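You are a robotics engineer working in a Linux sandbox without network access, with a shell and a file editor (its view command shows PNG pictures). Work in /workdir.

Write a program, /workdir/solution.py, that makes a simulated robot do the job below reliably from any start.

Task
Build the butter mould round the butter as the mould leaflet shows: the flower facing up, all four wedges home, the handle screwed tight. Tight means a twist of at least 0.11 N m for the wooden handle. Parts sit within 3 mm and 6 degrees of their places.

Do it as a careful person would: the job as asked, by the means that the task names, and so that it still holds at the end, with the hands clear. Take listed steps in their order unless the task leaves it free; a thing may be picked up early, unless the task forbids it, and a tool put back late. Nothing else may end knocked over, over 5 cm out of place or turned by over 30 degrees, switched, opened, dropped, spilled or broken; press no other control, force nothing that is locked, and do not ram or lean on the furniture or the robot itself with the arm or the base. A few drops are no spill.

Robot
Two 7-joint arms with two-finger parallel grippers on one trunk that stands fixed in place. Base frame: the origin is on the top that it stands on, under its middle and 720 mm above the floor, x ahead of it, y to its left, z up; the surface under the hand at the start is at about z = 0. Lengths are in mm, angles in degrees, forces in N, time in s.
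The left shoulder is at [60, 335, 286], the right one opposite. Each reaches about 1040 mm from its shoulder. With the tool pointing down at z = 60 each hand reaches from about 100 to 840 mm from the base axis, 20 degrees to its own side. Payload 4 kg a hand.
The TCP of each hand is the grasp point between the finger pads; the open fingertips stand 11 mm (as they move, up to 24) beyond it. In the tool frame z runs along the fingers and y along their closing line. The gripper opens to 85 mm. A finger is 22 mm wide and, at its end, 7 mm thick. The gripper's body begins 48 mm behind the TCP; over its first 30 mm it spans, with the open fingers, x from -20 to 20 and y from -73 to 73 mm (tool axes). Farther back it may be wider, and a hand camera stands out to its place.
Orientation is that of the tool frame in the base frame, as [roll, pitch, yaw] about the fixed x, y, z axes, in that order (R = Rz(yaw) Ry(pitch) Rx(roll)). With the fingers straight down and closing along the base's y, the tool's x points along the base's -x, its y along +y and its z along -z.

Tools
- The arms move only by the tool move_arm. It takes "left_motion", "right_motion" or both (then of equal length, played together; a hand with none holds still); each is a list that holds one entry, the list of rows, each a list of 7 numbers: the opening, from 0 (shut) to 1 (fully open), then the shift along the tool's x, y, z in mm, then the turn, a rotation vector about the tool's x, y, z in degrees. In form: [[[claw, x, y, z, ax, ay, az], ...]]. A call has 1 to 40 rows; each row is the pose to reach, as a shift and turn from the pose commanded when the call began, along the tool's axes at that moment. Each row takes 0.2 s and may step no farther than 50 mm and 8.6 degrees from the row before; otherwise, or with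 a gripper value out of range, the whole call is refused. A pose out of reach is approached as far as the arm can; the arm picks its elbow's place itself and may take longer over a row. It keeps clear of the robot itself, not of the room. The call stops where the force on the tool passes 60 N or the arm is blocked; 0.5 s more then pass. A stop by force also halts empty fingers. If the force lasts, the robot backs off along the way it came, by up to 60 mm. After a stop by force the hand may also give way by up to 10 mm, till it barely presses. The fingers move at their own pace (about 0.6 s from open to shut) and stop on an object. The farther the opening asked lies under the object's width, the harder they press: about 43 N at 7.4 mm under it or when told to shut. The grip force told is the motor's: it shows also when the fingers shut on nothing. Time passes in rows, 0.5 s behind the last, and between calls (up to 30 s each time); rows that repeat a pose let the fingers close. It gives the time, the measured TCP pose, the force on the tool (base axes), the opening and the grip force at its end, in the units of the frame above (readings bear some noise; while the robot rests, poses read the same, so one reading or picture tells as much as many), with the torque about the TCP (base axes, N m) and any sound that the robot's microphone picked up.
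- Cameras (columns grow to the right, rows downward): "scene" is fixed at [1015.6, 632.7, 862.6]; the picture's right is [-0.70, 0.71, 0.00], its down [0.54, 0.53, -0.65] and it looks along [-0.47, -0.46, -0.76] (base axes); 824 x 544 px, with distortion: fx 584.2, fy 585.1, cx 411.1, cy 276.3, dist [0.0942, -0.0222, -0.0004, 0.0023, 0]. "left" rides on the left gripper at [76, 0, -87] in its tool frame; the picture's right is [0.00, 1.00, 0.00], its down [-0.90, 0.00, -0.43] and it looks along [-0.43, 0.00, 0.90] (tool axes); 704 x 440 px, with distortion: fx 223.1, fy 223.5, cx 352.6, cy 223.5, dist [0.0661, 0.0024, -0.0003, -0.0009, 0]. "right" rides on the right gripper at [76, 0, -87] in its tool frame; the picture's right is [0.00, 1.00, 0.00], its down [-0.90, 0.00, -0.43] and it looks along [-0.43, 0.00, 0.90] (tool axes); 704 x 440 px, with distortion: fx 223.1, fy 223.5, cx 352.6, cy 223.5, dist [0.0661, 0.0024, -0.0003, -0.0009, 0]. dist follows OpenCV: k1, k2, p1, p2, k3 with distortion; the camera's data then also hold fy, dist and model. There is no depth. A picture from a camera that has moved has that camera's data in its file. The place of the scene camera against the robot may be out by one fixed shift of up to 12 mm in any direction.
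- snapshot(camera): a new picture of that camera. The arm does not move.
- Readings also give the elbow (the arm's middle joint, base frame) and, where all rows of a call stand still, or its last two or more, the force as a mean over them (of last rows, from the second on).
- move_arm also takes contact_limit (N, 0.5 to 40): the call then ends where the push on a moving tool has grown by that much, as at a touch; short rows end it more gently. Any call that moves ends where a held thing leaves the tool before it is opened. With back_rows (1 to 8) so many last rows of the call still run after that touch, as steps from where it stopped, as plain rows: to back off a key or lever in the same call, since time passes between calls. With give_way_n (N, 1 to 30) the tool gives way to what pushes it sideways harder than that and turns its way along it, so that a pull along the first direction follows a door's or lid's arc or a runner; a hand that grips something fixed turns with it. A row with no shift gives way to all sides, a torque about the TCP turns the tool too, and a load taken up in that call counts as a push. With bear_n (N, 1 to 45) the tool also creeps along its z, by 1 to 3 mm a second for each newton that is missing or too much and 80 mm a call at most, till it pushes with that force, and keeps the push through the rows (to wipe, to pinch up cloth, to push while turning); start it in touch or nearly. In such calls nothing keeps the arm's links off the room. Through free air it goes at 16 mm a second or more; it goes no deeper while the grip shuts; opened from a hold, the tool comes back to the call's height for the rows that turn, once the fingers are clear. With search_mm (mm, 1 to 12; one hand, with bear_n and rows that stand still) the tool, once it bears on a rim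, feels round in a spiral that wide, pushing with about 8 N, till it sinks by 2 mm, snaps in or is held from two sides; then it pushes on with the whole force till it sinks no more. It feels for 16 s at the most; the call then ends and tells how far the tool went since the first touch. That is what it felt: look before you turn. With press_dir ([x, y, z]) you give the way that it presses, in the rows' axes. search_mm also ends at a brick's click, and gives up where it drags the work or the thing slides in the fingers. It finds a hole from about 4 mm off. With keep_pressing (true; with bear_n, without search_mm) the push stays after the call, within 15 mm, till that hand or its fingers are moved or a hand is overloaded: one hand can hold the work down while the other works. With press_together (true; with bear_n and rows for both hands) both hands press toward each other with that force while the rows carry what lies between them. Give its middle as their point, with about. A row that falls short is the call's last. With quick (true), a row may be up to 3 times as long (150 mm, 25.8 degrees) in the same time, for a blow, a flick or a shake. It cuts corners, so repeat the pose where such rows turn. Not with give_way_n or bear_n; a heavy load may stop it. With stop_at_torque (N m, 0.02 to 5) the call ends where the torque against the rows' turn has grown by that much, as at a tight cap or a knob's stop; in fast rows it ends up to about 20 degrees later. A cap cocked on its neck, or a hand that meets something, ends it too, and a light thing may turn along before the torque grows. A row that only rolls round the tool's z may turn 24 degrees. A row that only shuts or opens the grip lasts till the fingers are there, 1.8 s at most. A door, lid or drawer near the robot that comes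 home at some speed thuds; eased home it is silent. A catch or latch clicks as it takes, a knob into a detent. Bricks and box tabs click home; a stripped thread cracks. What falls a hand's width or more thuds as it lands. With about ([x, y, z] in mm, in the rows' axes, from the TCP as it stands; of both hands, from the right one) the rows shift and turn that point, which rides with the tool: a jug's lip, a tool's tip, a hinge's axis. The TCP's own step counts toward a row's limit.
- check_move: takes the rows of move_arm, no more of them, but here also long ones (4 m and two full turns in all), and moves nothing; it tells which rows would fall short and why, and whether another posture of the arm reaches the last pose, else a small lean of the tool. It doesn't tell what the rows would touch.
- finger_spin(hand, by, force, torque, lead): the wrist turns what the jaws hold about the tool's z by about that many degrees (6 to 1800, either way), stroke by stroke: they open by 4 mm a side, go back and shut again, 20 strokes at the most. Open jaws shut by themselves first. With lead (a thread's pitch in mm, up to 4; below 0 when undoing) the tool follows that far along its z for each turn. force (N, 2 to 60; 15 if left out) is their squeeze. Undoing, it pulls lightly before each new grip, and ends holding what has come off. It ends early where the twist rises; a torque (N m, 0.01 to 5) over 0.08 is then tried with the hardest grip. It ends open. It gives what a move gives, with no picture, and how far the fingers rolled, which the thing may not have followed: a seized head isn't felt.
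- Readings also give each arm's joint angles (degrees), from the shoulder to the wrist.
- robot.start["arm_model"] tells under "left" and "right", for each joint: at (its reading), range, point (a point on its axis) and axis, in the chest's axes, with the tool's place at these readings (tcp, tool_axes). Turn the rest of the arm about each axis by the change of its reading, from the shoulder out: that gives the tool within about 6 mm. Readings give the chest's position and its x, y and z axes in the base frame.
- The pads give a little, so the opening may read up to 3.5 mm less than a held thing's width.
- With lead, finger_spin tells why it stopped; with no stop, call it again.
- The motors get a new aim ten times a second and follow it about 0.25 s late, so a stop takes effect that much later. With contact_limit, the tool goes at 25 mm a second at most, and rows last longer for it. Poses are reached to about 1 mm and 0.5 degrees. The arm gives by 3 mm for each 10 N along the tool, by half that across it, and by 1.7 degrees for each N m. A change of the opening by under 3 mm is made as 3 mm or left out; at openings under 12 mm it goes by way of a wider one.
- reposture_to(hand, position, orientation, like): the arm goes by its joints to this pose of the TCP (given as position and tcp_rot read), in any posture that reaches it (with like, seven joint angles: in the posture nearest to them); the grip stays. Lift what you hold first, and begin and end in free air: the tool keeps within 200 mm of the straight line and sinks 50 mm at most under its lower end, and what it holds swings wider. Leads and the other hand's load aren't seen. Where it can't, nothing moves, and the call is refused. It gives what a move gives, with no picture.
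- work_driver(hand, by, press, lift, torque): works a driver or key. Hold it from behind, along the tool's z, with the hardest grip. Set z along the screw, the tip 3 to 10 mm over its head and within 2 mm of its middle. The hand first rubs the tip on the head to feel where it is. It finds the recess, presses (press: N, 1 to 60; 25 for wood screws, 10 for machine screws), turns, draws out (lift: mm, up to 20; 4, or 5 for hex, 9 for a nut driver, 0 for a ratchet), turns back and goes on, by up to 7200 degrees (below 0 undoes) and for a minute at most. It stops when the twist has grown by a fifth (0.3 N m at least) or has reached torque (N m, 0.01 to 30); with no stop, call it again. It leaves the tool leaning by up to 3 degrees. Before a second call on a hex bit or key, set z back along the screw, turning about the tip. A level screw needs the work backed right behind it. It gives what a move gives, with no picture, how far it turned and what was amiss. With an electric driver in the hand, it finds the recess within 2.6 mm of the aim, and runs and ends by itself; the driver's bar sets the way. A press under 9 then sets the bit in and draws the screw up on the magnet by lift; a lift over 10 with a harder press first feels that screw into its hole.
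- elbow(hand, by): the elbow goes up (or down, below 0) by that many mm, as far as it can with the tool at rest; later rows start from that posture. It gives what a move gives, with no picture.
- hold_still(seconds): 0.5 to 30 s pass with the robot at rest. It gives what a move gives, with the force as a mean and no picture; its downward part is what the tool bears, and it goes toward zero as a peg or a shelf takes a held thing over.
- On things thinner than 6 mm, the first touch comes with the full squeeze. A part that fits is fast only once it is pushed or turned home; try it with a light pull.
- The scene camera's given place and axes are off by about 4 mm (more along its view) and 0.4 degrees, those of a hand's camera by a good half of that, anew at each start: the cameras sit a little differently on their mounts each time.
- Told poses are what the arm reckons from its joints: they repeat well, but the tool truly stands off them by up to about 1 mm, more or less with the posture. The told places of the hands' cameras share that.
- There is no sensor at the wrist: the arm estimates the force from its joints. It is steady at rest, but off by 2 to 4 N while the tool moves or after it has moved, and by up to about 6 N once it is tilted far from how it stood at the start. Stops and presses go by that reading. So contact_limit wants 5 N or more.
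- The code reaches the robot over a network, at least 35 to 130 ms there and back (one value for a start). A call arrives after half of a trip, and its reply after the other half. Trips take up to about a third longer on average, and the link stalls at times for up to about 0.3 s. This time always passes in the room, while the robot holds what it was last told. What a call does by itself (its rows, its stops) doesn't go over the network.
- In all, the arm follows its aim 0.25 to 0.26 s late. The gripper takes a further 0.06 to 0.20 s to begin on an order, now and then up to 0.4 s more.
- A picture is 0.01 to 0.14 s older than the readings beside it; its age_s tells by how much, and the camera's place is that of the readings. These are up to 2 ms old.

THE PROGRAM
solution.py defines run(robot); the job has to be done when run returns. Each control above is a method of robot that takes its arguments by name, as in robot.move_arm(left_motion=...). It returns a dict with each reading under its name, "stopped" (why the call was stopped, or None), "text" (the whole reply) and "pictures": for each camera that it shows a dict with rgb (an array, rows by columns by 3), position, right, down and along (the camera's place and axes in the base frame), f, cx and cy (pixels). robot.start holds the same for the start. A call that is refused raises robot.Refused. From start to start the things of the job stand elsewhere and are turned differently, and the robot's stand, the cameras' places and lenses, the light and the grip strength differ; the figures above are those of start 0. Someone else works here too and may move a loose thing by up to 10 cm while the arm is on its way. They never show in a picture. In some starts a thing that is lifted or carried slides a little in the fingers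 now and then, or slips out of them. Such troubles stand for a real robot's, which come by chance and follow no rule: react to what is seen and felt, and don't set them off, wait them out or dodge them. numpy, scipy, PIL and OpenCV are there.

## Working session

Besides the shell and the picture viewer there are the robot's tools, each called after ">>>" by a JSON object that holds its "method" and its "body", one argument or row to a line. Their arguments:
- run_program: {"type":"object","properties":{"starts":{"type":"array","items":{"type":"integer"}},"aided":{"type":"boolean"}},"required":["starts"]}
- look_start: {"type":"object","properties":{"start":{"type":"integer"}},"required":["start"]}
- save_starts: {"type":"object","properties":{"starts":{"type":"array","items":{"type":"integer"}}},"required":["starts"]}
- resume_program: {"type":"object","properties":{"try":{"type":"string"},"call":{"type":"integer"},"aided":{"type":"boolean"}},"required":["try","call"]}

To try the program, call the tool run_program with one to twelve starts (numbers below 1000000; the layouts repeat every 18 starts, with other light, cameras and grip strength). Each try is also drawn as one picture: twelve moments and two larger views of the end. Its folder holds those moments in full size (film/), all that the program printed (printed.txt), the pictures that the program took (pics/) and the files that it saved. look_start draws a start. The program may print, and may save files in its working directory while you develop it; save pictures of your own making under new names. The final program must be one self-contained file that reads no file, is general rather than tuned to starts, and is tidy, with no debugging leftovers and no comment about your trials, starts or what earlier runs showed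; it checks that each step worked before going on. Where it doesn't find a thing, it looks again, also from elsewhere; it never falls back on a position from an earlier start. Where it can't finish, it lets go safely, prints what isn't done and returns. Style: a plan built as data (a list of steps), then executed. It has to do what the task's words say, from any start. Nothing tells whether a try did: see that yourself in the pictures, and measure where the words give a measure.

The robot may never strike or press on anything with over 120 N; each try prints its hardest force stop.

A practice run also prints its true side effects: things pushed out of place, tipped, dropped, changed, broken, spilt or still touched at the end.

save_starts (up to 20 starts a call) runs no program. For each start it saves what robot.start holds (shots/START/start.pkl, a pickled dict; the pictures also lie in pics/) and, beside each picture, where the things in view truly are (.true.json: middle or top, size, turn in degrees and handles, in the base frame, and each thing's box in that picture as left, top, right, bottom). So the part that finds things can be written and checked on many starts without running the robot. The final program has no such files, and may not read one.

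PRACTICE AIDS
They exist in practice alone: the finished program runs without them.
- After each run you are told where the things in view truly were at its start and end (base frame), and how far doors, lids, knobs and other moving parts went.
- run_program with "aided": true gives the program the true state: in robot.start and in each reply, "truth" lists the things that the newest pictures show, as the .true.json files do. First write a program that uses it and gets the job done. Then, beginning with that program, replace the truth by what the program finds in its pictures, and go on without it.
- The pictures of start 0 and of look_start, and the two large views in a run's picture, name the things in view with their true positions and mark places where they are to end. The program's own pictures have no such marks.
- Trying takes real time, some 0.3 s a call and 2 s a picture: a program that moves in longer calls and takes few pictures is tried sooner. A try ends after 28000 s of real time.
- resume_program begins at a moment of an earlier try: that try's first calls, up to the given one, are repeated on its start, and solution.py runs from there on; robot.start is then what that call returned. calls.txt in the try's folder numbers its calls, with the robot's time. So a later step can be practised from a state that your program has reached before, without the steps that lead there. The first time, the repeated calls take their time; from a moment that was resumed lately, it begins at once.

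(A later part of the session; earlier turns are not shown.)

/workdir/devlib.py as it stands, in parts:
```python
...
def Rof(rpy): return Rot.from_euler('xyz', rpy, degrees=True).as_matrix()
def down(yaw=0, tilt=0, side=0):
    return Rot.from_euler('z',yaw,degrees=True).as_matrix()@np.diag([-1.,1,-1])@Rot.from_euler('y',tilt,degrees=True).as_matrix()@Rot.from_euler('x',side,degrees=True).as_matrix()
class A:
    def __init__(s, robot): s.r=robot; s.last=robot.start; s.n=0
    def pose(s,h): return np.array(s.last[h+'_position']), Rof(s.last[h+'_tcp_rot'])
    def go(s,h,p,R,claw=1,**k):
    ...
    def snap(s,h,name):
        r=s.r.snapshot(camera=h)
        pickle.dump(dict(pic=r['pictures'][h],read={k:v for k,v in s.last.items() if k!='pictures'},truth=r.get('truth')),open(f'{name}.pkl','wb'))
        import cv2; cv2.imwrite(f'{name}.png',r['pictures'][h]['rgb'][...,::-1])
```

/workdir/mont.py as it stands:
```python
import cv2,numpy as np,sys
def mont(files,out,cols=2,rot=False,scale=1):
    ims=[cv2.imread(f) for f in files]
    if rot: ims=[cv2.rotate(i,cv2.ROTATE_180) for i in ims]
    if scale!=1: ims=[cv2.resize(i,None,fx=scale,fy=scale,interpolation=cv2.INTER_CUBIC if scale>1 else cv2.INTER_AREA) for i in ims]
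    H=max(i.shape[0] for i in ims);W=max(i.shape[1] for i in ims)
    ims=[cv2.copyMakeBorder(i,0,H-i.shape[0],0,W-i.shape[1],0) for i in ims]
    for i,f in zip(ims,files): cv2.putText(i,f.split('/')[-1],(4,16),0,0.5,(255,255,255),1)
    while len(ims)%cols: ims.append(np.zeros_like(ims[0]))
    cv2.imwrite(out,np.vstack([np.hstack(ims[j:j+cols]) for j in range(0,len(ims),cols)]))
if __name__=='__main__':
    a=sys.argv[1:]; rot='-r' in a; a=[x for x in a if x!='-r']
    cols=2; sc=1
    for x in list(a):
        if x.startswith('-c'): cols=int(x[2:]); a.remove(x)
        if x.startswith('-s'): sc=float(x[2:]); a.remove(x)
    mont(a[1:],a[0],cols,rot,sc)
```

View /workdir/v/a.png

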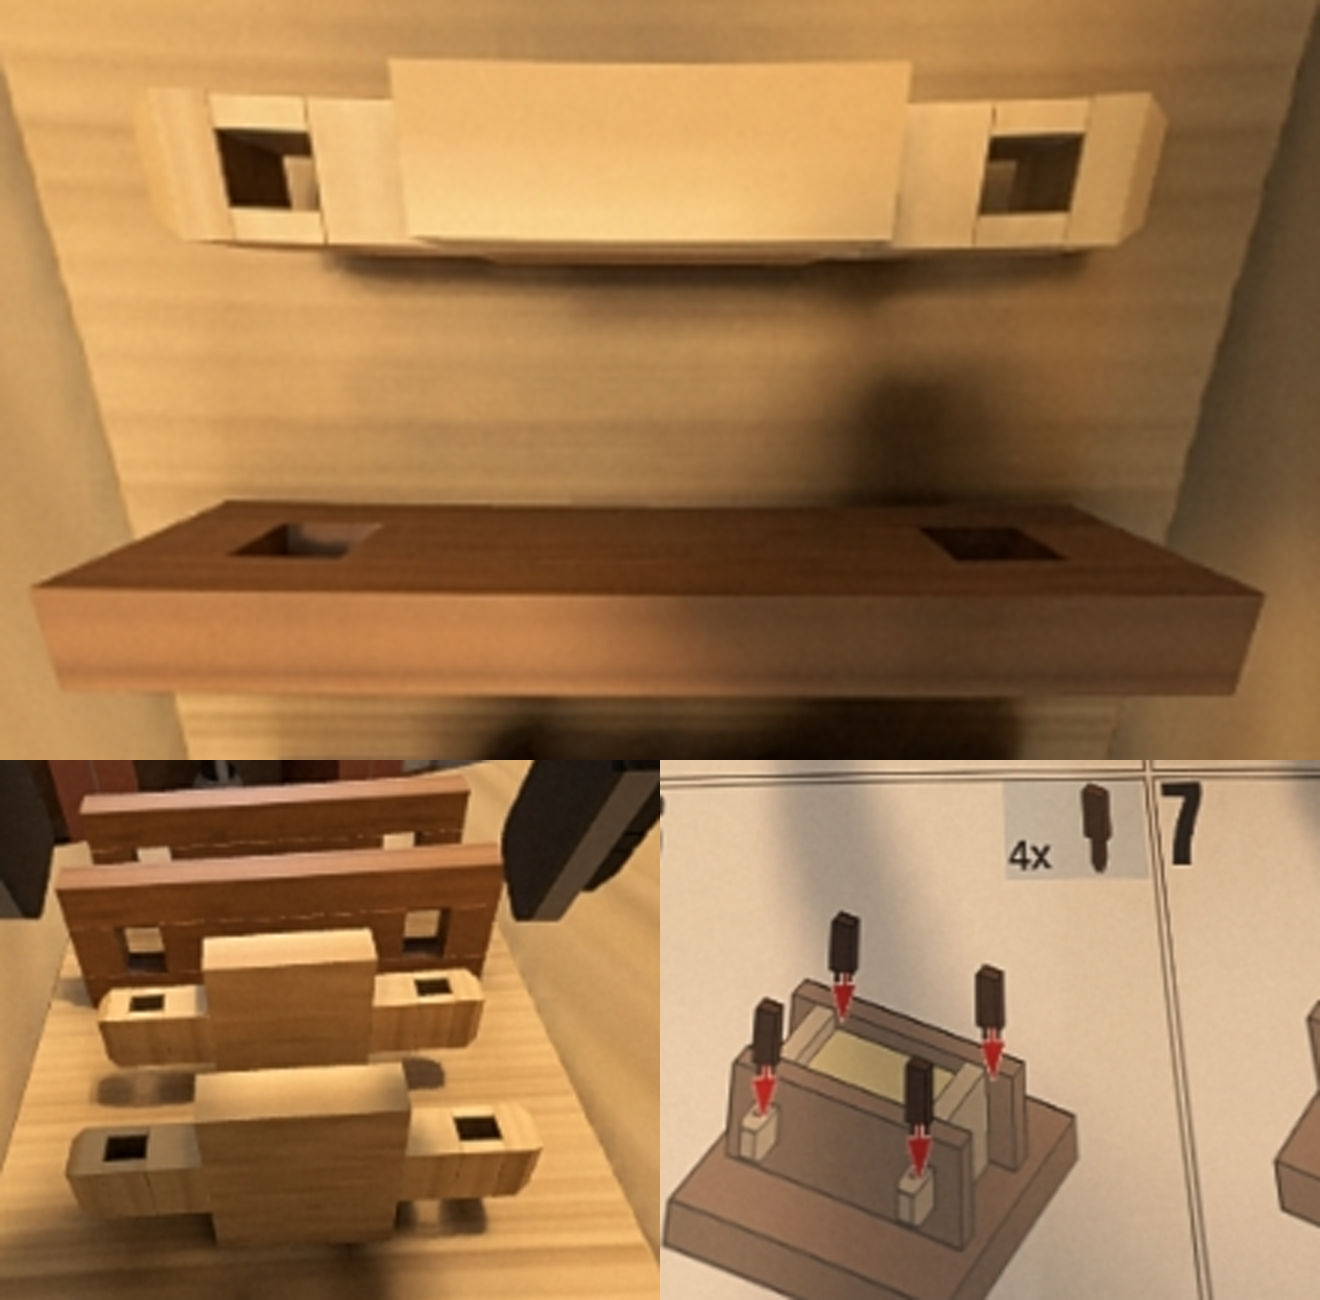

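```bash
cd /workdir; cat > meas.py <<'EOF'
# development: parametric edge fitting for measuring dimensions
import numpy as np, cv2, pickle
from scipy.spatial.transform import Rotation as Rot
from scipy.spatial import ConvexHull
from scipy.optimize import least_squares
np.set_printoptions(precision=2,suppress=True,linewidth=200)
def load(f):
    d=pickle.load(open(f,'rb')); p=d['pic']; return dict(p,name=f,read=d['read'])
def campose(p,he):
    R=np.array([p['right'],p['down'],p['along']]).T; u,_,vt=np.linalg.svd(R); R=u@vt
    return R@Rot.from_rotvec(he[3:],degrees=True).as_matrix(), np.array(p['position'])+R@he[:3]
def proj(p,he,P):
    R,t=campose(p,he); q=(P-t)@R; x=q[...,0]/q[...,2]; y=q[...,1]/q[...,2]
    k1,k2,p1,p2,k3=p['dist']; r=x*x+y*y; s=1+r*(k1+r*(k2+r*k3))
    return np.stack([p['f']*(x*s+2*p1*x*y+p2*(r+2*x*x))+p['cx'],p['fy']*(y*s+p1*(r+2*y*y)+2*p2*x*y)+p['cy']],-1)
def ray(p,he,uv):
    K=np.array([[p['f'],0,p['cx']],[0,p['fy'],p['cy']],[0,0,1]])
    n=cv2.undistortPointsIter(np.array(uv,float).reshape(-1,1,2),K,np.array(p['dist'],float),None,None,(3,50,1e-9)).reshape(-1,2)
    R,t=campose(p,he); d=np.c_[n,np.ones(len(n))]@R.T
    return t,d/np.linalg.norm(d,axis=1)[:,None]
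def onz(p,he,uv,z):
    t,d=ray(p,he,uv); return t+d*((z-t[2])/d[:,2])[:,None]
def box(x0,x1,y0,y1,z0,z1): return np.array([[x,y,z] for x in(x0,x1) for y in(y0,y1) for z in(z0,z1)],float)
def loop(pts): pts=np.array(pts,float); return [(pts[i],pts[(i+1)%len(pts)]) for i in range(len(pts))]
def rect(x0,x1,y0,y1,z): return loop([[x0,y0,z],[x1,y0,z],[x1,y1,z],[x0,y1,z]])
def boxedges(x0,x1,y0,y1,z0,z1,bottom=True):
    return rect(x0,x1,y0,y1,z1)+(rect(x0,x1,y0,y1,z0) if bottom else [])+[(np.array([x,y,z0]),np.array([x,y,z1])) for x in(x0,x1) for y in(y0,y1)]
def circle(r,z,n=16,c=(0,0)): return loop([[c[0]+r*np.cos(a),c[1]+r*np.sin(a),z] for a in np.arange(n)*2*np.pi/n])
def place(m,x,y,z,yaw,R=None):
    R=Rot.from_euler('z',yaw,degrees=True).as_matrix() if R is None else R; t=np.array([x,y,z])
    return [np.array(e,float)@R.T+t for e in m[0]],[s@R.T+t for s in m[1]]
def visible(P,c,solids):
    ok=np.ones(len(P),bool)
    for s in solids:
        eq=ConvexHull(s).equations; a=P@eq[:,:3].T+eq[:,3]+0.15; b=(c-P)@eq[:,:3].T
        with np.errstate(all='ignore'):
            t=-a/b; lo=np.where(b<0,t,0).max(1).clip(0); hi=np.where(b>0,t,1).min(1).clip(max=1)
        ok&=~(lo<hi)
    return ok
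def gripmask(p):
    im=p['rgb'].astype(float); m=((im[...,0]<75)&(im[...,0]<im[...,2]*1.7+8)).astype(np.uint8); m[:240]=0
    m=cv2.morphologyEx(m,cv2.MORPH_OPEN,np.ones((5,5)))
    return cv2.dilate(m,np.ones((13,13)))
def fit(pics,model,x0,free,sched=(8,5,3,2,1.5,1.5),prior=None,out=None):
    x=dict(x0); 
    def he(x): return np.array([x.get('he%d'%i,0) for i in range(6)])
    for W in sched:
        E,S=model(x); E=np.array(E); obs=[]
        for p in pics:
            im=p.setdefault('im',cv2.GaussianBlur(np.sqrt(p['rgb'].astype(np.float32)*255),(0,0),0.6)); gm=p.setdefault('gm',gripmask(p))
            L=np.linalg.norm(E[:,1]-E[:,0],axis=1); n=np.maximum(1,np.round(L/5)).astype(int)
            idx=np.repeat(np.arange(len(E)),n); f=np.concatenate([(np.arange(k)+.5)/k for k in n]); h=0.35/n[idx]
            pt=lambda f: E[idx,0]+(E[idx,1]-E[idx,0])*f[:,None]
            R,c=campose(p,he(x)); a,b=pt(f-h),pt(f+h)
            ok=visible(a,c,S)&visible(b,c,S)&((a-c)@R[:,2]>0.45*np.linalg.norm(a-c,axis=1))
            ua,ub=proj(p,he(x),a),proj(p,he(x),b); u=(ua+ub)/2; t=ub-ua; l=np.linalg.norm(t,axis=1); nn=np.c_[-t[:,1],t[:,0]]/l[:,None]
            ok&=(u[:,0]>8)&(u[:,0]<im.shape[1]-8)&(u[:,1]>8)&(u[:,1]<im.shape[0]-8)&(l>1.5)
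            ok[ok]&=gm[u[ok,1].astype(int),u[ok,0].astype(int)]==0
            if not ok.any(): continue
            u,t,nn,idx,f=u[ok],t[ok],nn[ok],idx[ok],f[ok]
            s=np.arange(-W-1,W+1.01,.25); g=u[:,None,None]+t[:,None,None]*np.linspace(-.5,.5,7)[None,:,None,None]+nn[:,None,None]*s[None,None,:,None]
            g=g.reshape(-1,len(s),2).astype(np.float32)
            pr=cv2.remap(im,g[...,0],g[...,1],cv2.INTER_CUBIC).reshape(len(u),7,len(s),3).mean(1)
            gr=np.linalg.norm(pr[:,4:]-pr[:,:-4],axis=2); s=s[2:-2]
            pk=(gr[:,1:-1]>=gr[:,2:])&(gr[:,1:-1]>gr[:,:-2]); sc=pk*np.sqrt(gr[:,1:-1])*np.exp(-.5*(s[1:-1]/W)**2); j=sc.argmax(1)+1; i=np.arange(len(u))
            g0,g1,g2=gr[i,j-1],gr[i,j],gr[i,j+1]; d=s[j]+.25*.5*(g0-g2)/(g0-2*g1+g2-1e-9); k=(sc.max(1)>0)&(g1>3)
            obs.append((p,idx[k],f[k],(u+nn*d[:,None])[k],nn[k],np.clip(g1[k]/15,0,1)))
        def res(v):
            y=dict(x,**dict(zip(free,v))); E=np.array(model(y)[0]); r=[]
            for p,idx,f,q,nn,w in obs: r.append(w*((proj(p,he(y),E[idx,0]+(E[idx,1]-E[idx,0])*f[:,None])-q)*nn).sum(1))
            r.append([(y[k]-x0[k])*0.02 for k in free])
            return np.concatenate(r)
        o=least_squares(res,[x[k] for k in free],loss='cauchy',f_scale=max(.3,W/6),max_nfev=15)
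        x.update(zip(free,o.x))
    cov=np.linalg.inv(o.jac.T@o.jac)*0.3**2
    print('n',len(o.fun),'med',np.median(abs(o.fun)).round(3)); print(', '.join(f'{k}={x[k]:.2f}({np.sqrt(cov[i,i]):.2f})' for i,k in enumerate(free)))
    if out:
        ims=[]
        for p,idx,f,q,nn,w in obs:
            E=np.array(model(x)[0]); u=proj(p,he(x),E[idx,0]+(E[idx,1]-E[idx,0])*f[:,None])
            if len(u)==0: continue
            lo=np.maximum(u.min(0)-15,0).astype(int); hi=(u.max(0)+15).astype(int); c=p['rgb'][lo[1]:hi[1],lo[0]:hi[0],::-1]; sc=min(700/c.shape[1],440/c.shape[0],5)
            c=cv2.resize(c,None,fx=sc,fy=sc,interpolation=cv2.INTER_CUBIC)
            for a,b,n in zip(u,q,nn):
                A=((a-lo+.5)*sc-.5); t=np.array([n[1],-n[0]])*3
                cv2.line(c,tuple(((A-t)*16).astype(int)),tuple(((A+t)*16).astype(int)),(0,255,0) if abs((a-b)@n)<.6 else (255,0,255),1,cv2.LINE_AA,4)
            ims.append(cv2.copyMakeBorder(c,0,442-c.shape[0],0,702-c.shape[1],0))
        ims=ims[:6]
        if len(ims)%2: ims.append(ims[0]*0)
        cv2.imwrite(out,np.vstack([np.hstack(ims[j:j+2]) for j in range(0,len(ims),2)]))
    return x
EOF
cat > m1.py <<'EOF'
from meas import *
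from devlib import Rof
R='runs/003_start0/'
pics=[load(R+n+'.pkl') for n in 'b0 b1 b2 k0 k3 k4 l5 l6'.split()]
for p in pics:
    r=p['read']; Rt=Rof(r['left_tcp_rot']); print(Rt.T@(p['position']-np.array(r['left_position'])), Rt.T@p['along']*100)
def base(x):
    e=boxedges(-90,90,-100,100,0,30,False)
    for s in(-1,1): e+=rect(-x['sl']/2,x['sl']/2,s*x['sy']-x['sw']/2,s*x['sy']+x['sw']/2,30)
    return place((e,[box(-90,90,-100,100,0,30)]),x['x'],x['y'],0,x['yaw'])
x=dict(x=500,y=200,yaw=0,sl=57,sw=17,sy=60,**{'he%d'%i:0 for i in range(6)})
x=fit(pics,base,x,list(x),out='v/a.png')
EOF
python3 m1.py
```

```text
[ 75.8    0.45 -86.3 ] [-43.02  -0.07  90.27]
[ 75.7   -0.02 -87.  ] [-42.98  -0.14  90.29]
[ 76.4    0.05 -86.6 ] [-43.06  -0.05  90.26]
[ 76.1    0.2  -86.03] [-42.97  -0.11  90.29]
[ 75.91  -0.18 -85.55] [-43.11  -0.03  90.23]
[ 76.2   -0.29 -85.96] [-43.16  -0.08  90.2 ]
[ 76.08  -0.34 -86.93] [-43.07  -0.13  90.25]
[ 76.08  -0.6  -86.92] [-43.02  -0.12  90.27]
n 1026 med 0.219
x=499.79(0.04), y=200.90(0.02), yaw=-0.11(0.02), sl=57.81(0.11), sw=17.55(0.05), sy=60.00(0.03), he0=0.98(0.04), he1=1.40(0.07), he2=-2.39(0.03), he3=-0.03(0.02), he4=0.17(0.01), he5=0.24(0.02)
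```

View /workdir/v/a.png

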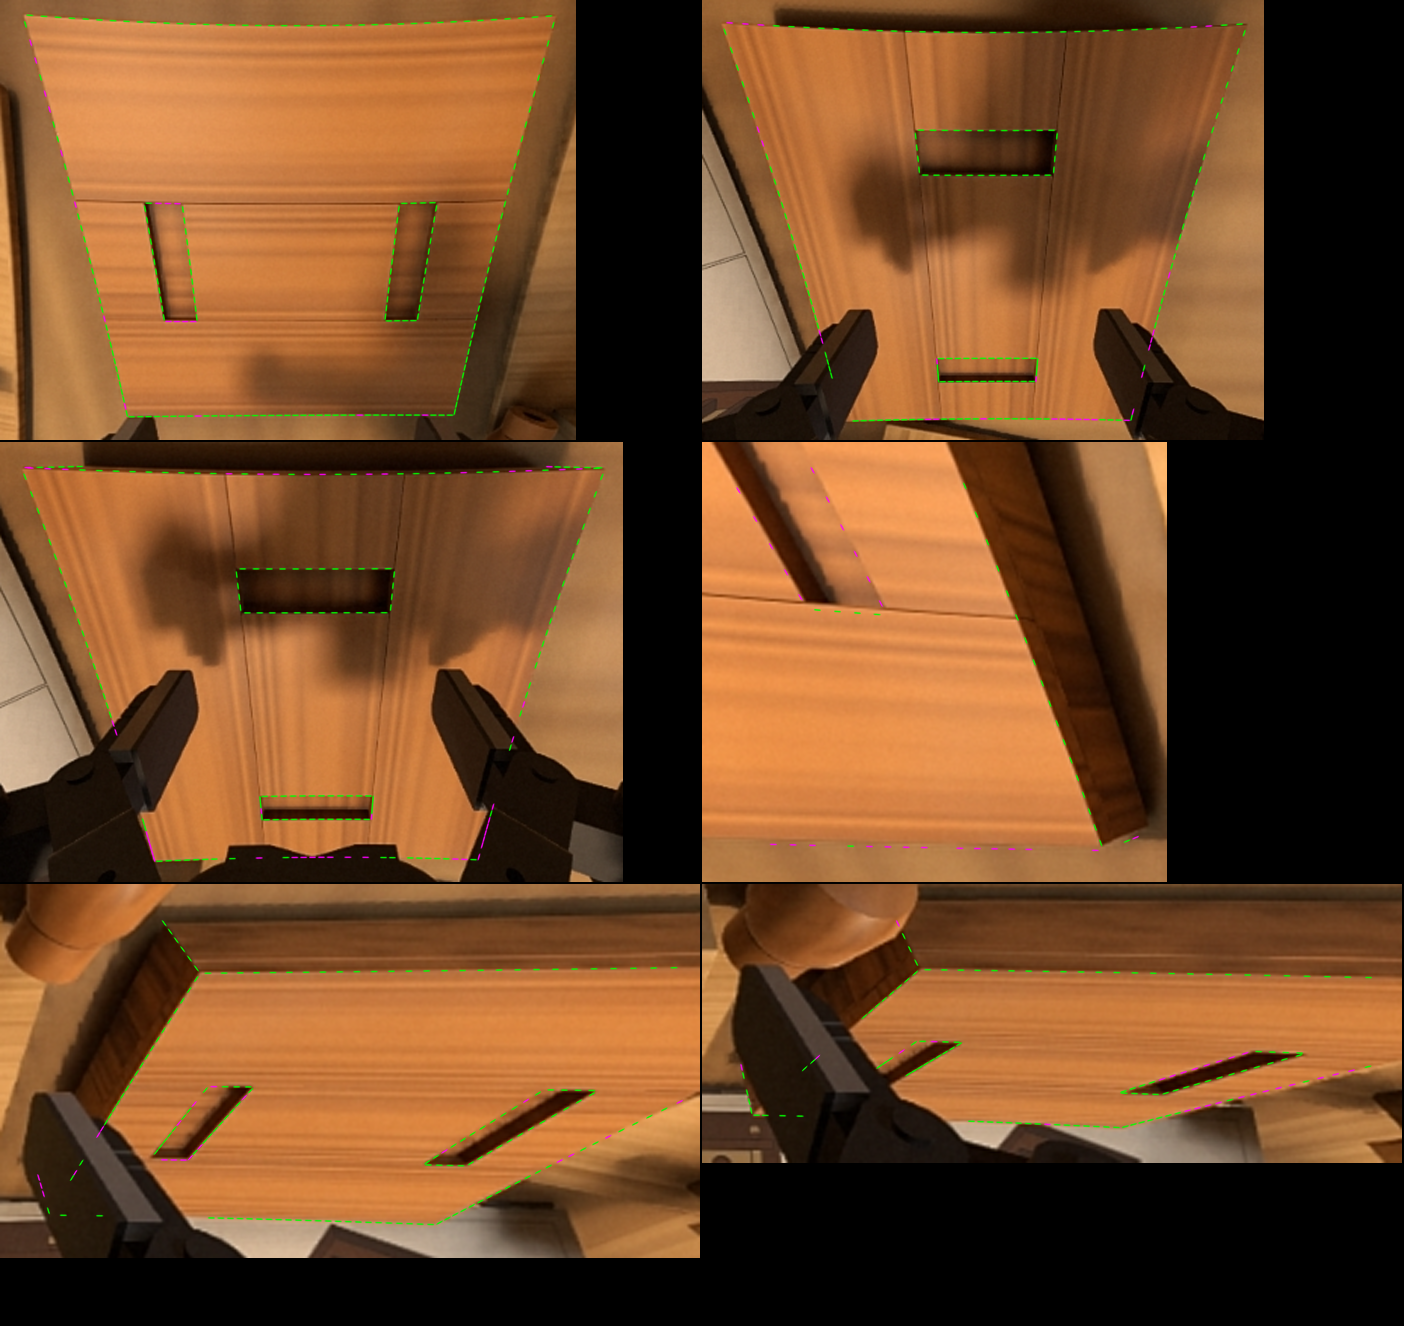

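```bash
cd /workdir; cat > solution.py <<'EOF'
import sys; sys.path.insert(0,'/workdir')
from devlib import *
def run(robot):
    a=A(robot)
    a.go('left',[500,300,275],down(-90))
    a.go('left',[480,200,275],down(-180))
    a.go('left',[470,200,90],down(-180))
    rng=np.random.default_rng(0); cur=np.zeros(3)
    for i in range(14):
        nxt=rng.uniform(-1,1,3)*(15 if i<6 else 1.0 if i<11 else 0); d=nxt-cur; cur=nxt
        a.last=robot.move_arm(left_motion=[[[1,*map(float,d),0,0,0]]])
        r0=a.last['left_position']
        a.last=robot.hold_still(seconds=0.5)
        print('CMD',i,*np.round(cur,3),r0,a.last['left_position'],a.last['left_tcp_rot'],a.last['left_ft_force'])
        a.snap('left',f'n{i}')
    for i,c in enumerate([0.8,0.65,0.45,0.3,0.2,0.12,0]):
        a.last=robot.move_arm(left_motion=[[[c,0,0,0,0,0,0]]])
        print('claw',c,a.last['left_gripper_width'],a.last['left_grasp_force'],a.last['t'])
        a.snap('left',f'g{i}')
    a.go('left',[470,200,200],down(-180),0.4)
    a.go('left',[607,440,140],down(-178),0.4)
    a.go('left',[607,440,80],down(-178),0.4); a.snap('left','p0')
    r=a.go('left',[607,440,80],down(-178),0.0); print(r['text']); a.snap('left','p1')
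    r=a.go('left',[607,440,150],down(-178),0.0); print(r['left_ft_force'],r['left_gripper_width']); a.snap('left','p2')
    a.go('left',[600,130,150],down(-180),0.0)
    # right hand looks at the held wedge
    a.go('right',[480,-250,275],down(45))
    a.go('right',[520,-120,250],down(90))
    a.go('right',[545,-30,170],down(90,-30))
    a.go('left',[560,10,150],down(-180),0.0);a.snap('right','q0')
    a.go('left',[600,130,150],down(-180),0.0)
EOF
sed -i "s/a.go('left',\[560,10,150\],down(-180),0.0);a.snap('right','q0')/a.snap('right','q0'); a.go('right',[545,-20,110],down(90,-50)); a.go('left',[545,70,110],down(-180),0.0);a.snap('right','q1'); a.go('left',[545,120,110],down(-180),0.0);a.go('left',[545,120,110],down(-270),0.0); a.go('left',[545,120,110],down(-90),0.0) if 0 else None; a.snap('right','q2')/" solution.py
python3 - <<'EOF'
s=open('/workdir/solution.py').read()
s=s.replace("a.go('left',[545,120,110],down(-270),0.0); a.go('left',[545,120,110],down(-90),0.0) if 0 else None;","a.go('left',[545,120,110],down(-90),0.0); a.go('left',[545,50,110],down(-90),0.0);")
s=s.replace("    a.go('left',[600,130,150],down(-180),0.0)\n",  "    a.go('left',[600,200,150],down(-180),0.0)\n")
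open('/workdir/solution.py','w').write(s)
EOF
tail -9 solution.py
```

```text
    r=a.go('left',[607,440,80],down(-178),0.0); print(r['text']); a.snap('left','p1')
    r=a.go('left',[607,440,150],down(-178),0.0); print(r['left_ft_force'],r['left_gripper_width']); a.snap('left','p2')
    a.go('left',[600,200,150],down(-180),0.0)
    # right hand looks at the held wedge
    a.go('right',[480,-250,275],down(45))
    a.go('right',[520,-120,250],down(90))
    a.go('right',[545,-30,170],down(90,-30))
    a.snap('right','q0'); a.go('right',[545,-20,110],down(90,-50)); a.go('left',[545,70,110],down(-180),0.0);a.snap('right','q1'); a.go('left',[545,120,110],down(-180),0.0);a.go('left',[545,120,110],down(-90),0.0); a.go('left',[545,50,110],down(-90),0.0); a.snap('right','q2')
    a.go('left',[600,200,150],down(-180),0.0)
```

>>> {"method": "run_program", "body": {
  "starts": [0],
  "aided": true
}}

```text
start 0: the program ran to its end; ended at 72 s after 80 calls; force stops 0; side effects: mould key is still touched; picture: runs/004_start0/film.png
truly, at the start (base frame, mm): mould end middle [483.0, -60.0, 46.0], turned 164.0 degrees; mould side middle [598.0, -92.0, 43.0], turned 74.0 degrees; mould end middle [425.0, -43.0, 46.0], turned 164.0 degrees; mould side middle [541.0, -76.0, 43.0], turned 74.0 degrees; locking wedge middle [609.0, 394.0, 47.0], turned 92.0 degrees; locking wedge middle [607.0, 440.0, 47.0], turned 92.0 degrees; locking wedge middle [605.0, 486.0, 47.0], turned 92.0 degrees; locking wedge middle [604.0, 532.0, 47.0], turned 92.0 degrees; flower plate middle [365.0, 507.0, 16.0], turned -97.0 degrees; cold butter block middle [509.0, 459.0, 29.0], turned -178.0 degrees; mould lid middle [506.0, 544.0, 32.0], turned -178.0 degrees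; wooden handle middle [619.0, 345.0, 27.0], turned 100.0 degrees; butter board middle [501.0, 459.0, 21.0], turned 92.0 degrees; mould wall board middle [517.0, -69.0, 5.0], turned 74.0 degrees; mould base middle [500.0, 200.0, 15.0], turned 90.0 degrees; mould leaflet middle [246.0, 214.0, 133.0], turned 90.0 degrees
truly, at the end (base frame, mm): mould end middle [483.0, -60.0, 46.0], turned 164.0 degrees; mould side middle [598.0, -92.0, 43.0], turned 74.0 degrees; mould end middle [425.0, -43.0, 46.0], turned 164.0 degrees; mould side middle [541.0, -76.0, 43.0], turned 74.0 degrees; locking wedge middle [609.0, 394.0, 47.0], turned 92.0 degrees; locking wedge middle [599.0, 200.0, 117.0], turned 90.0 degrees; locking wedge middle [605.0, 486.0, 47.0], turned 92.0 degrees; locking wedge middle [604.0, 532.0, 47.0], turned 92.0 degrees; flower plate middle [365.0, 507.0, 16.0], turned -97.0 degrees; cold butter block middle [509.0, 459.0, 29.0], turned -178.0 degrees; mould lid middle [506.0, 544.0, 32.0], turned -178.0 degrees; wooden handle middle [619.0, 345.0, 27.0], turned 93.0 degrees; mould wall board middle [517.0, -69.0, 5.0], turned 74.0 degrees; mould base middle [500.0, 200.0, 15.0], turned 90.0 degrees; butter board middle [501.0, 459.0, 21.0], turned 92.0 degrees; mould leaflet middle [246.0, 214.0, 133.0], turned 90.0 degrees
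 200] -> [469.6, 200.2, 201.5] [179.8, -0.1, 0.2] [8.4, 23.2, -12.3, 98.7, 5.4, 58.6, -22.8] None
GO left [607 440 140] -> [608.6, 439.9, 139.3] [-180.0, 0.2, 1.5] [-15.5, 42.7, -7.5, 75.6, 5.8, 62.3, 5.8] None
GO left [607 440  80] -> [607.7, 439.6, 79.8] [-179.8, 0.1, 2.0] [-15.8, 47.0, -8.0, 79.6, 7.4, 54.0, 3.9] None
GO left [607 440  80] -> [606.6, 440.1, 80.0] [179.8, -0.3, 2.3] [-16.2, 46.7, -8.2, 80.2, 7.1, 53.4, 4.0] None
t: 52.1
left_position: [606.6, 440.1, 80.0]
left_tcp_rot: [179.8, -0.3, 2.3]
left_ft_force: [0.2, -0.7, -0.7]
left_wrist_torque: [0.27, -0.1, -0.06]
left_gripper_width: 16.0
left_grasp_force: 42.8
left_joint angles: [-16.2, 46.7, -8.2, 80.2, 7.1, 53.4, 4.0]
left_elbow: [352.0, 420.9, 575.0]
right_position: [498.5, -334.7, 274.9]
right_tcp_rot: [179.9, 0.0, 180.0]
right_ft_force: [-0.1, 0.1, -0.1]
right_wrist_torque: [-0.01, -0.01, 0.01]
right_gripper_width: 85.2
right_grasp_force: 0.1
right_joint angles: [29.7, 22.7, 44.3, 89.9, -16.3, 74.2, -163.1]
right_elbow: [208.1, -253.9, 672.0]
left joints allow a turn about the tool's z of: [210.0, -220.0]
chest position: [0.0, -0.2, 285.8]
chest axes: [[1.0, 0.0, 0.0], [0.0, 1.0, 0.0], [0.0, 0.0, 1.0]]
GO left [607 440 150] -> [605.8, 439.1, 150.2] [-179.8, 0.2, 1.8] [-16.0, 41.7, -8.5, 75.4, 6.5, 63.5, 4.8] None
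[0.3, -0.1, -1.6] 16.0
GO left [600 200 150] -> [601.4, 200.2, 150.2] [179.8, -0.1, 0.2] [8.6, 41.5, -8.4, 75.8, 6.1, 63.0, -18.0] None
GO right [ 480 -250  275] -> [480.4, -249.7, 275.2] [179.9, -0.1, -134.7] [34.2, 19.4, 32.7, 91.5, -10.8, 72.4, -134.5] None
GO right [ 520 -120  250] -> [520.9, -120.1, 249.6] [-180.0, 0.0, -90.0] [36.2, 29.8, 19.6, 78.5, -10.0, 73.5, -106.1] None
GO right [545 -30 170] -> [545.1, -30.0, 171.2] [180.0, 30.0, -90.3] [19.1, 36.6, 4.0, 89.4, -40.5, 52.6, -81.4] None
GO right [545 -20 110] -> [545.5, -20.2, 109.7] [-179.7, 50.0, -89.5] [0.7, 49.0, -12.1, 97.1, -62.8, 46.6, -47.8] None
GO left [545  70 110] -> [545.0, 70.7, 108.9] [-179.6, -0.1, 0.0] [24.1, 43.7, -7.4, 80.0, 6.5, 56.8, -33.0] None
GO left [545 120 110] -> [544.9, 119.3, 110.0] [179.9, 0.3, -0.1] [18.6, 41.3, -7.9, 84.8, 6.1, 54.5, -28.0] None
GO left [545 120 110] -> [545.3, 120.4, 110.5] [179.9, 0.0, 90.0] [32.4, 41.0, 15.5, 85.9, -12.4, 54.7, -103.4] None
GO left [545  50 110] -> [545.2, 50.0, 110.0] [179.9, -0.2, 89.9] [38.6, 44.7, 15.8, 78.3, -12.7, 58.7, -110.4] None
GO left [600 200 150] -> [599.3, 200.0, 149.5] [179.8, 0.0, 0.2] [8.6, 41.4, -8.5, 76.2, 6.2, 62.8, -18.1] None
```

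```bash
cd /workdir; R=runs/004_start0; grep -E "^(CMD|claw)" $R/printed.txt; cat > m2.py <<'EOF'
from meas import *
from devlib import Rof
import io,contextlib
R='runs/004_start0/'
def base(x):
    e=boxedges(-90,90,-100,100,0,30,False)
    for s in(-1,1): e+=rect(-28.8,28.8,s*60-8.8,s*60+8.8,30)
    return place((e,[box(-90,90,-100,100,0,30)]),500,200,0,0)
cmd=[np.array(l.split()[2:5],float) for l in open(R+'printed.txt') if l.startswith('CMD')]
out=[]
for i in range(14):
    p=load(R+f'n{i}.pkl')
    x=dict(zip(['he%d'%k for k in range(6)],[1,1.4,-2.4,0,.17,.24]))
    with contextlib.redirect_stdout(io.StringIO()): x=fit([p],base,x,list(x),sched=(5,3,2,1.5,1.5))
    Rc,t=campose(p,np.array(list(x.values())))
    c=cmd[i]*[1,-1,-1]
    tcpv=t+Rc@np.array([0,31.0,110.6])
    R0,t0=campose(p,np.zeros(6)); tcpt=t0+R0@np.array([0,31.0,110.6])
    out.append(np.r_[tcpv-c,tcpt-c,np.array(p['read']['left_position'])-c,Rot.from_matrix(Rc).as_euler('xyz',degrees=True),Rot.from_matrix(R0).as_euler('xyz',degrees=True)])
out=np.array(out); print('vision-cmd | toldcam-cmd | tcp-cmd | rot vis | rot told'); print(out-out.mean(0)); print(out.std(0))
EOF
python3 m2.py; python3 mont.py v/a.png $R/g[1346].png $R/p[12].png $R/q[12].png
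```

```text
CMD 0 4.109 -6.906 -13.771 [473.6, 206.1, 104.4] [473.6, 206.1, 104.0] [179.7, 0.1, 0.1] [-0.2, 0.7, -0.6]
CMD 1 -14.504 9.398 12.383 [455.5, 190.0, 78.0] [455.5, 190.1, 78.2] [179.7, 0.1, 0.1] [0.3, 1.1, -1.0]
CMD 2 3.199 6.885 1.309 [472.2, 192.9, 89.2] [472.4, 192.8, 89.3] [179.7, 0.1, 0.1] [-0.7, -0.6, -0.7]
CMD 3 13.052 9.476 -14.918 [482.6, 189.3, 105.9] [482.8, 189.7, 106.0] [179.7, 0.1, 0.1] [-1.2, 0.3, 0.0]
CMD 4 10.722 -13.992 6.89 [479.8, 213.3, 82.9] [480.2, 213.3, 83.4] [179.7, 0.1, 0.1] [-0.1, -0.1, -0.1]
CMD 5 -9.73 10.895 1.244 [459.3, 188.3, 89.3] [459.4, 188.6, 89.3] [179.7, 0.1, 0.1] [-0.6, -0.2, -0.3]
CMD 6 -0.401 -0.155 -0.943 [469.4, 199.5, 90.8] [469.2, 199.4, 90.8] [179.7, 0.1, 0.1] [0.2, -0.4, -1.1]
CMD 7 -0.751 0.341 0.294 [468.4, 198.5, 89.8] [468.6, 198.5, 89.9] [179.7, 0.1, 0.1] [0.5, 0.0, -1.3]
CMD 8 0.231 -0.233 0.994 [469.2, 199.4, 89.9] [469.2, 199.3, 89.9] [179.7, 0.1, 0.1] [0.6, -0.1, -0.7]
CMD 9 0.962 0.371 0.301 [470.0, 198.5, 90.1] [470.1, 198.6, 90.2] [179.7, 0.1, 0.1] [0.5, 0.0, -0.7]
CMD 10 0.377 -0.222 -0.73 [469.6, 199.7, 91.1] [469.6, 199.7, 91.1] [179.7, 0.1, 0.1] [0.4, -0.4, -0.6]
CMD 11 0.0 0.0 -0.0 [469.4, 199.5, 90.2] [469.4, 199.5, 90.2] [179.7, 0.1, 0.1] [1.0, -0.3, 0.0]
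CMD 12 -0.0 0.0 0.0 [469.4, 199.5, 90.2] [469.4, 199.5, 90.2] [179.7, 0.1, 0.1] [0.8, -0.2, 0.0]
CMD 13 -0.0 0.0 -0.0 [469.4, 199.5, 90.2] [469.4, 199.5, 90.2] [179.7, 0.1, 0.1] [1.0, -0.2, -0.2]
claw 0.8 68.5 0.0 38.5
claw 0.65 55.2 0.1 39.7
claw 0.45 38.5 0.0 40.9
claw 0.3 25.2 0.0 42.1
claw 0.2 17.2 0.0 43.5
claw 0.12 10.5 0.1 44.7
claw 0 0.0 31.3 45.9
vision-cmd | toldcam-cmd | tcp-cmd | rot vis | rot told
[[-0.15  0.1  -0.24 -0.09 -0.1  -0.38  0.1  -0.12 -0.18  0.03 -0.14  0.05 -0.02  0.02 -0.01]
 [ 0.6   0.09  0.09  0.53  0.03 -0.03  0.61  0.18  0.17 -0.08 -0.03 -0.02 -0.01 -0.01  0.02]
 [-0.02  0.37  0.24 -0.05  0.24  0.07 -0.19  0.37  0.2  -0.01 -0.03 -0.03  0.01  0.    0.01]
 [ 0.17  0.14  0.56  0.29  0.04  0.66  0.35 -0.14  0.67  0.06 -0.09  0.02 -0.    0.    0.  ]
 [ 0.2   0.06  0.1  -0.17  0.08 -0.14  0.08 -0.01 -0.12 -0.02  0.04 -0.02  0.01  0.   -0.01]
 [-0.32  0.02  0.05 -0.03  0.06  0.02 -0.27  0.18  0.13 -0.02  0.06 -0.02  0.    0.    0.  ]
 [ 0.41 -0.18 -0.32  0.24 -0.07 -0.37  0.21 -0.07 -0.55 -0.01  0.04  0.01  0.   -0.   -0.03]
 [-0.18 -0.35 -0.16 -0.11 -0.3  -0.23 -0.04 -0.48 -0.22  0.02  0.03 -0.02  0.    0.    0.01]
 [-0.49 -0.19  0.51 -0.39 -0.31  0.67 -0.43 -0.25  0.48  0.03  0.02 -0.02  0.   -0.01  0.02]
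 [-0.27 -0.17  0.05 -0.13 -0.15  0.18 -0.26 -0.35  0.09 -0.   -0.02  0.   -0.    0.01 -0.  ]
 [-0.33 -0.14 -0.04 -0.54  0.04 -0.05 -0.17  0.16 -0.04  0.01  0.02  0.03 -0.    0.   -0.  ]
 [ 0.14  0.1  -0.27  0.15  0.15 -0.13  0.    0.18 -0.21 -0.    0.02  0.    0.01 -0.01 -0.  ]
 [ 0.12  0.06 -0.29  0.14  0.15 -0.13  0.    0.18 -0.21  0.    0.05  0.01  0.   -0.01  0.  ]
 [ 0.11  0.11 -0.29  0.14  0.15 -0.13  0.    0.18 -0.21 -0.    0.03  0.01  0.   -0.   -0.  ]]
[0.29 0.18 0.28 0.27 0.16 0.31 0.26 0.24 0.31 0.03 0.05 0.02 0.01 0.01 0.01]
```

View /workdir/v/a.png

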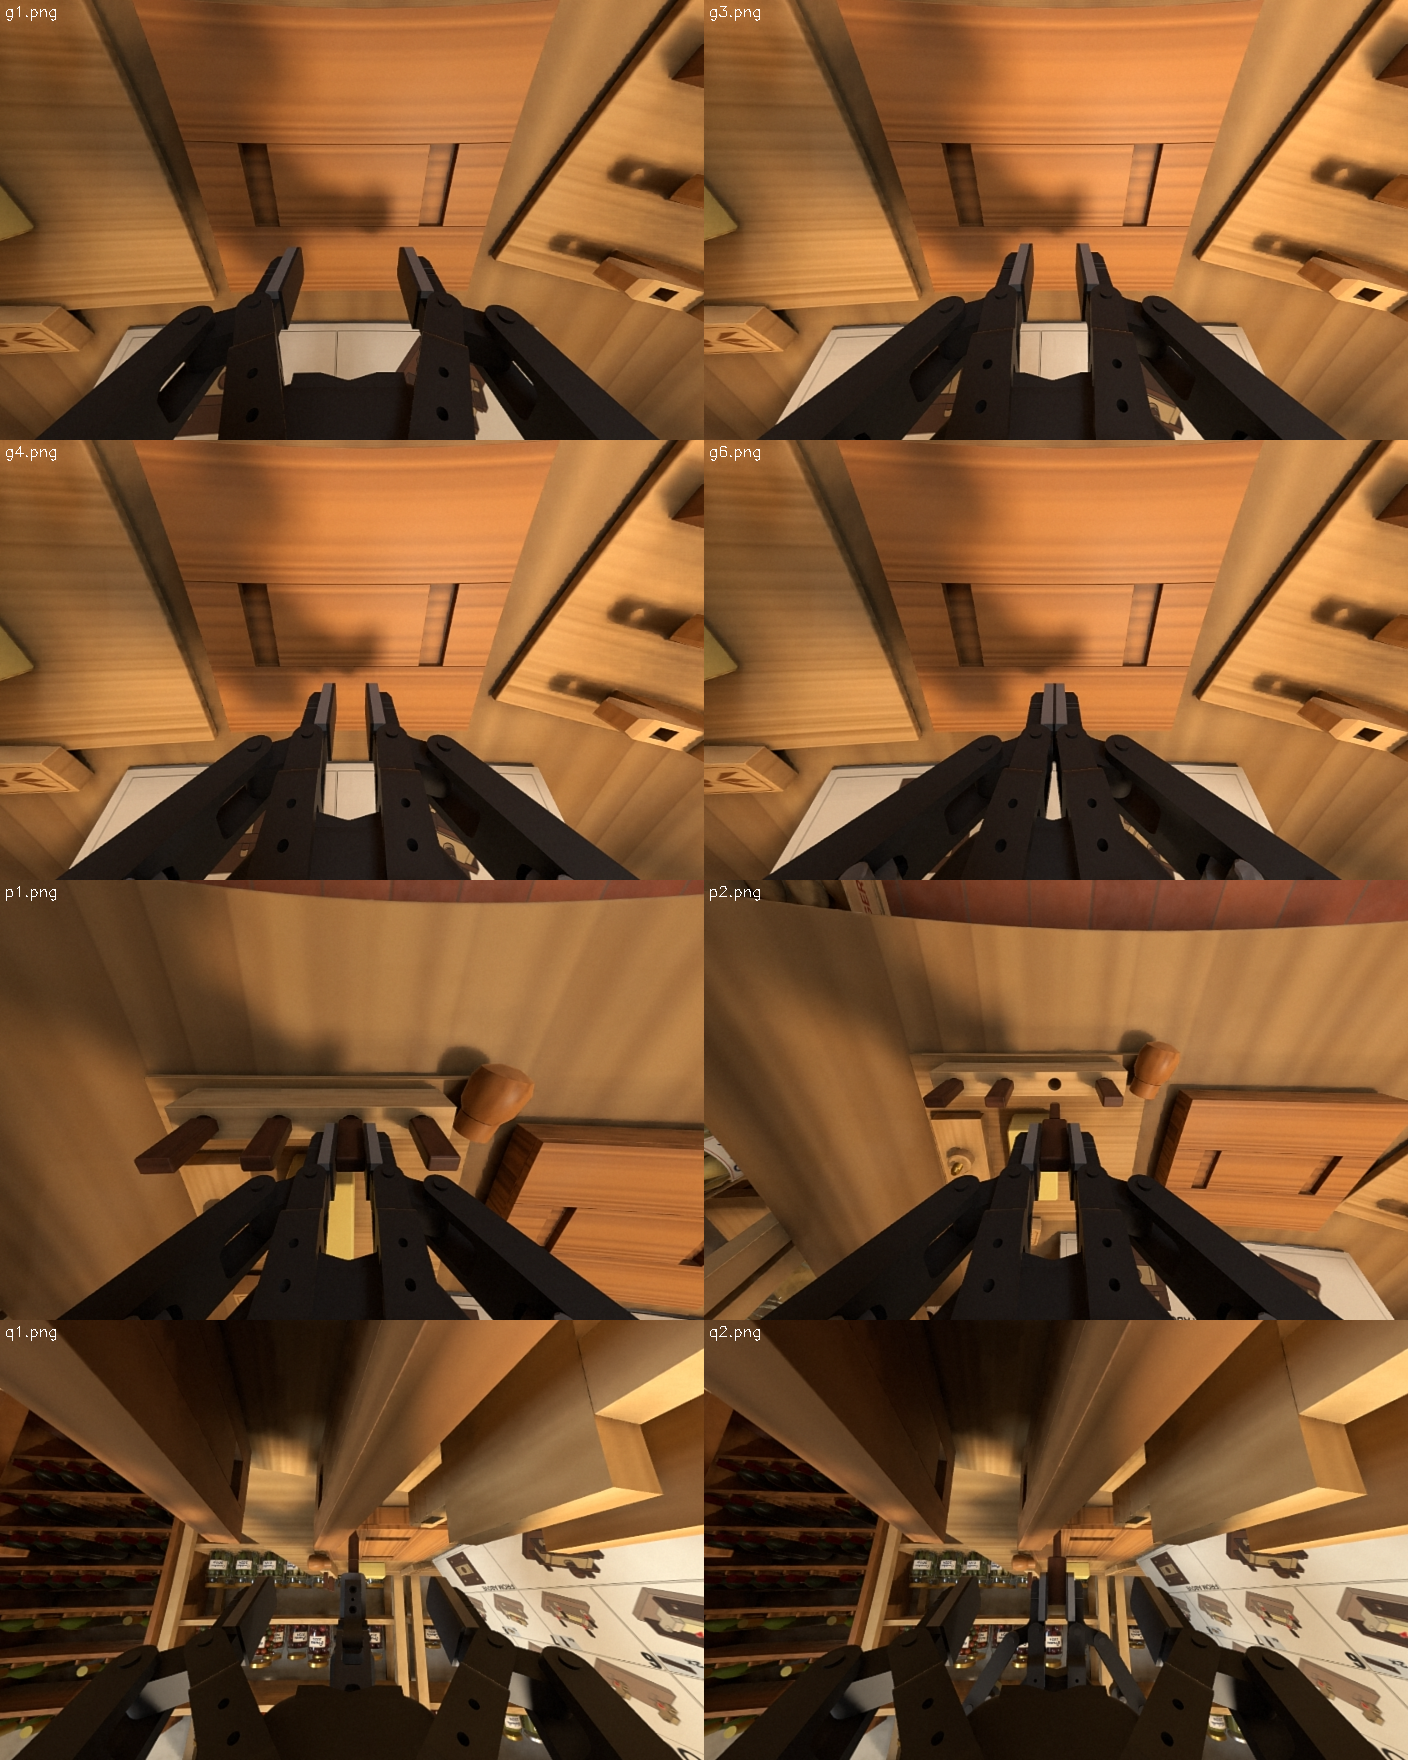

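```bash
cd /workdir; cat > crop.py <<'EOF'
import cv2,numpy as np
def crop(f,x0,y0,x1,y1,s,rot=False,gamma=1):
    i=cv2.imread(f)[y0:y1,x0:x1]
    i=(255*(i/255.)**gamma).astype(np.uint8)
    i=cv2.resize(i,None,fx=s,fy=s,interpolation=cv2.INTER_CUBIC)
    return cv2.rotate(i,cv2.ROTATE_180) if rot else i
def hs(l):
    H=max(i.shape[0] for i in l); return np.hstack([cv2.copyMakeBorder(i,0,H-i.shape[0],0,2,0) for i in l])
def vs(l):
    W=max(i.shape[1] for i in l); return np.vstack([cv2.copyMakeBorder(i,0,2,0,W-i.shape[1],0) for i in l])
EOF
python3 - <<'EOF'
from crop import *
R='/workdir/runs/004_start0/';Q='/workdir/runs/003_start0/'
cv2.imwrite('/workdir/v/a.png',vs([hs([crop(R+'q1.png',330,195,380,275,6,True,.6),crop(R+'q2.png',330,195,380,275,6,True,.6),crop(R+'p2.png',320,190,385,300,5,True,.6),crop(R+'p1.png',440,175,545,275,4,True,.8)]),
 hs([crop(Q+'k1.png',300,150,410,265,4),crop(Q+'k2.png',135,60,235,150,4),crop(Q+'k0.png',225,170,340,255,4)])]))
EOF
```

```text
(no output)
```

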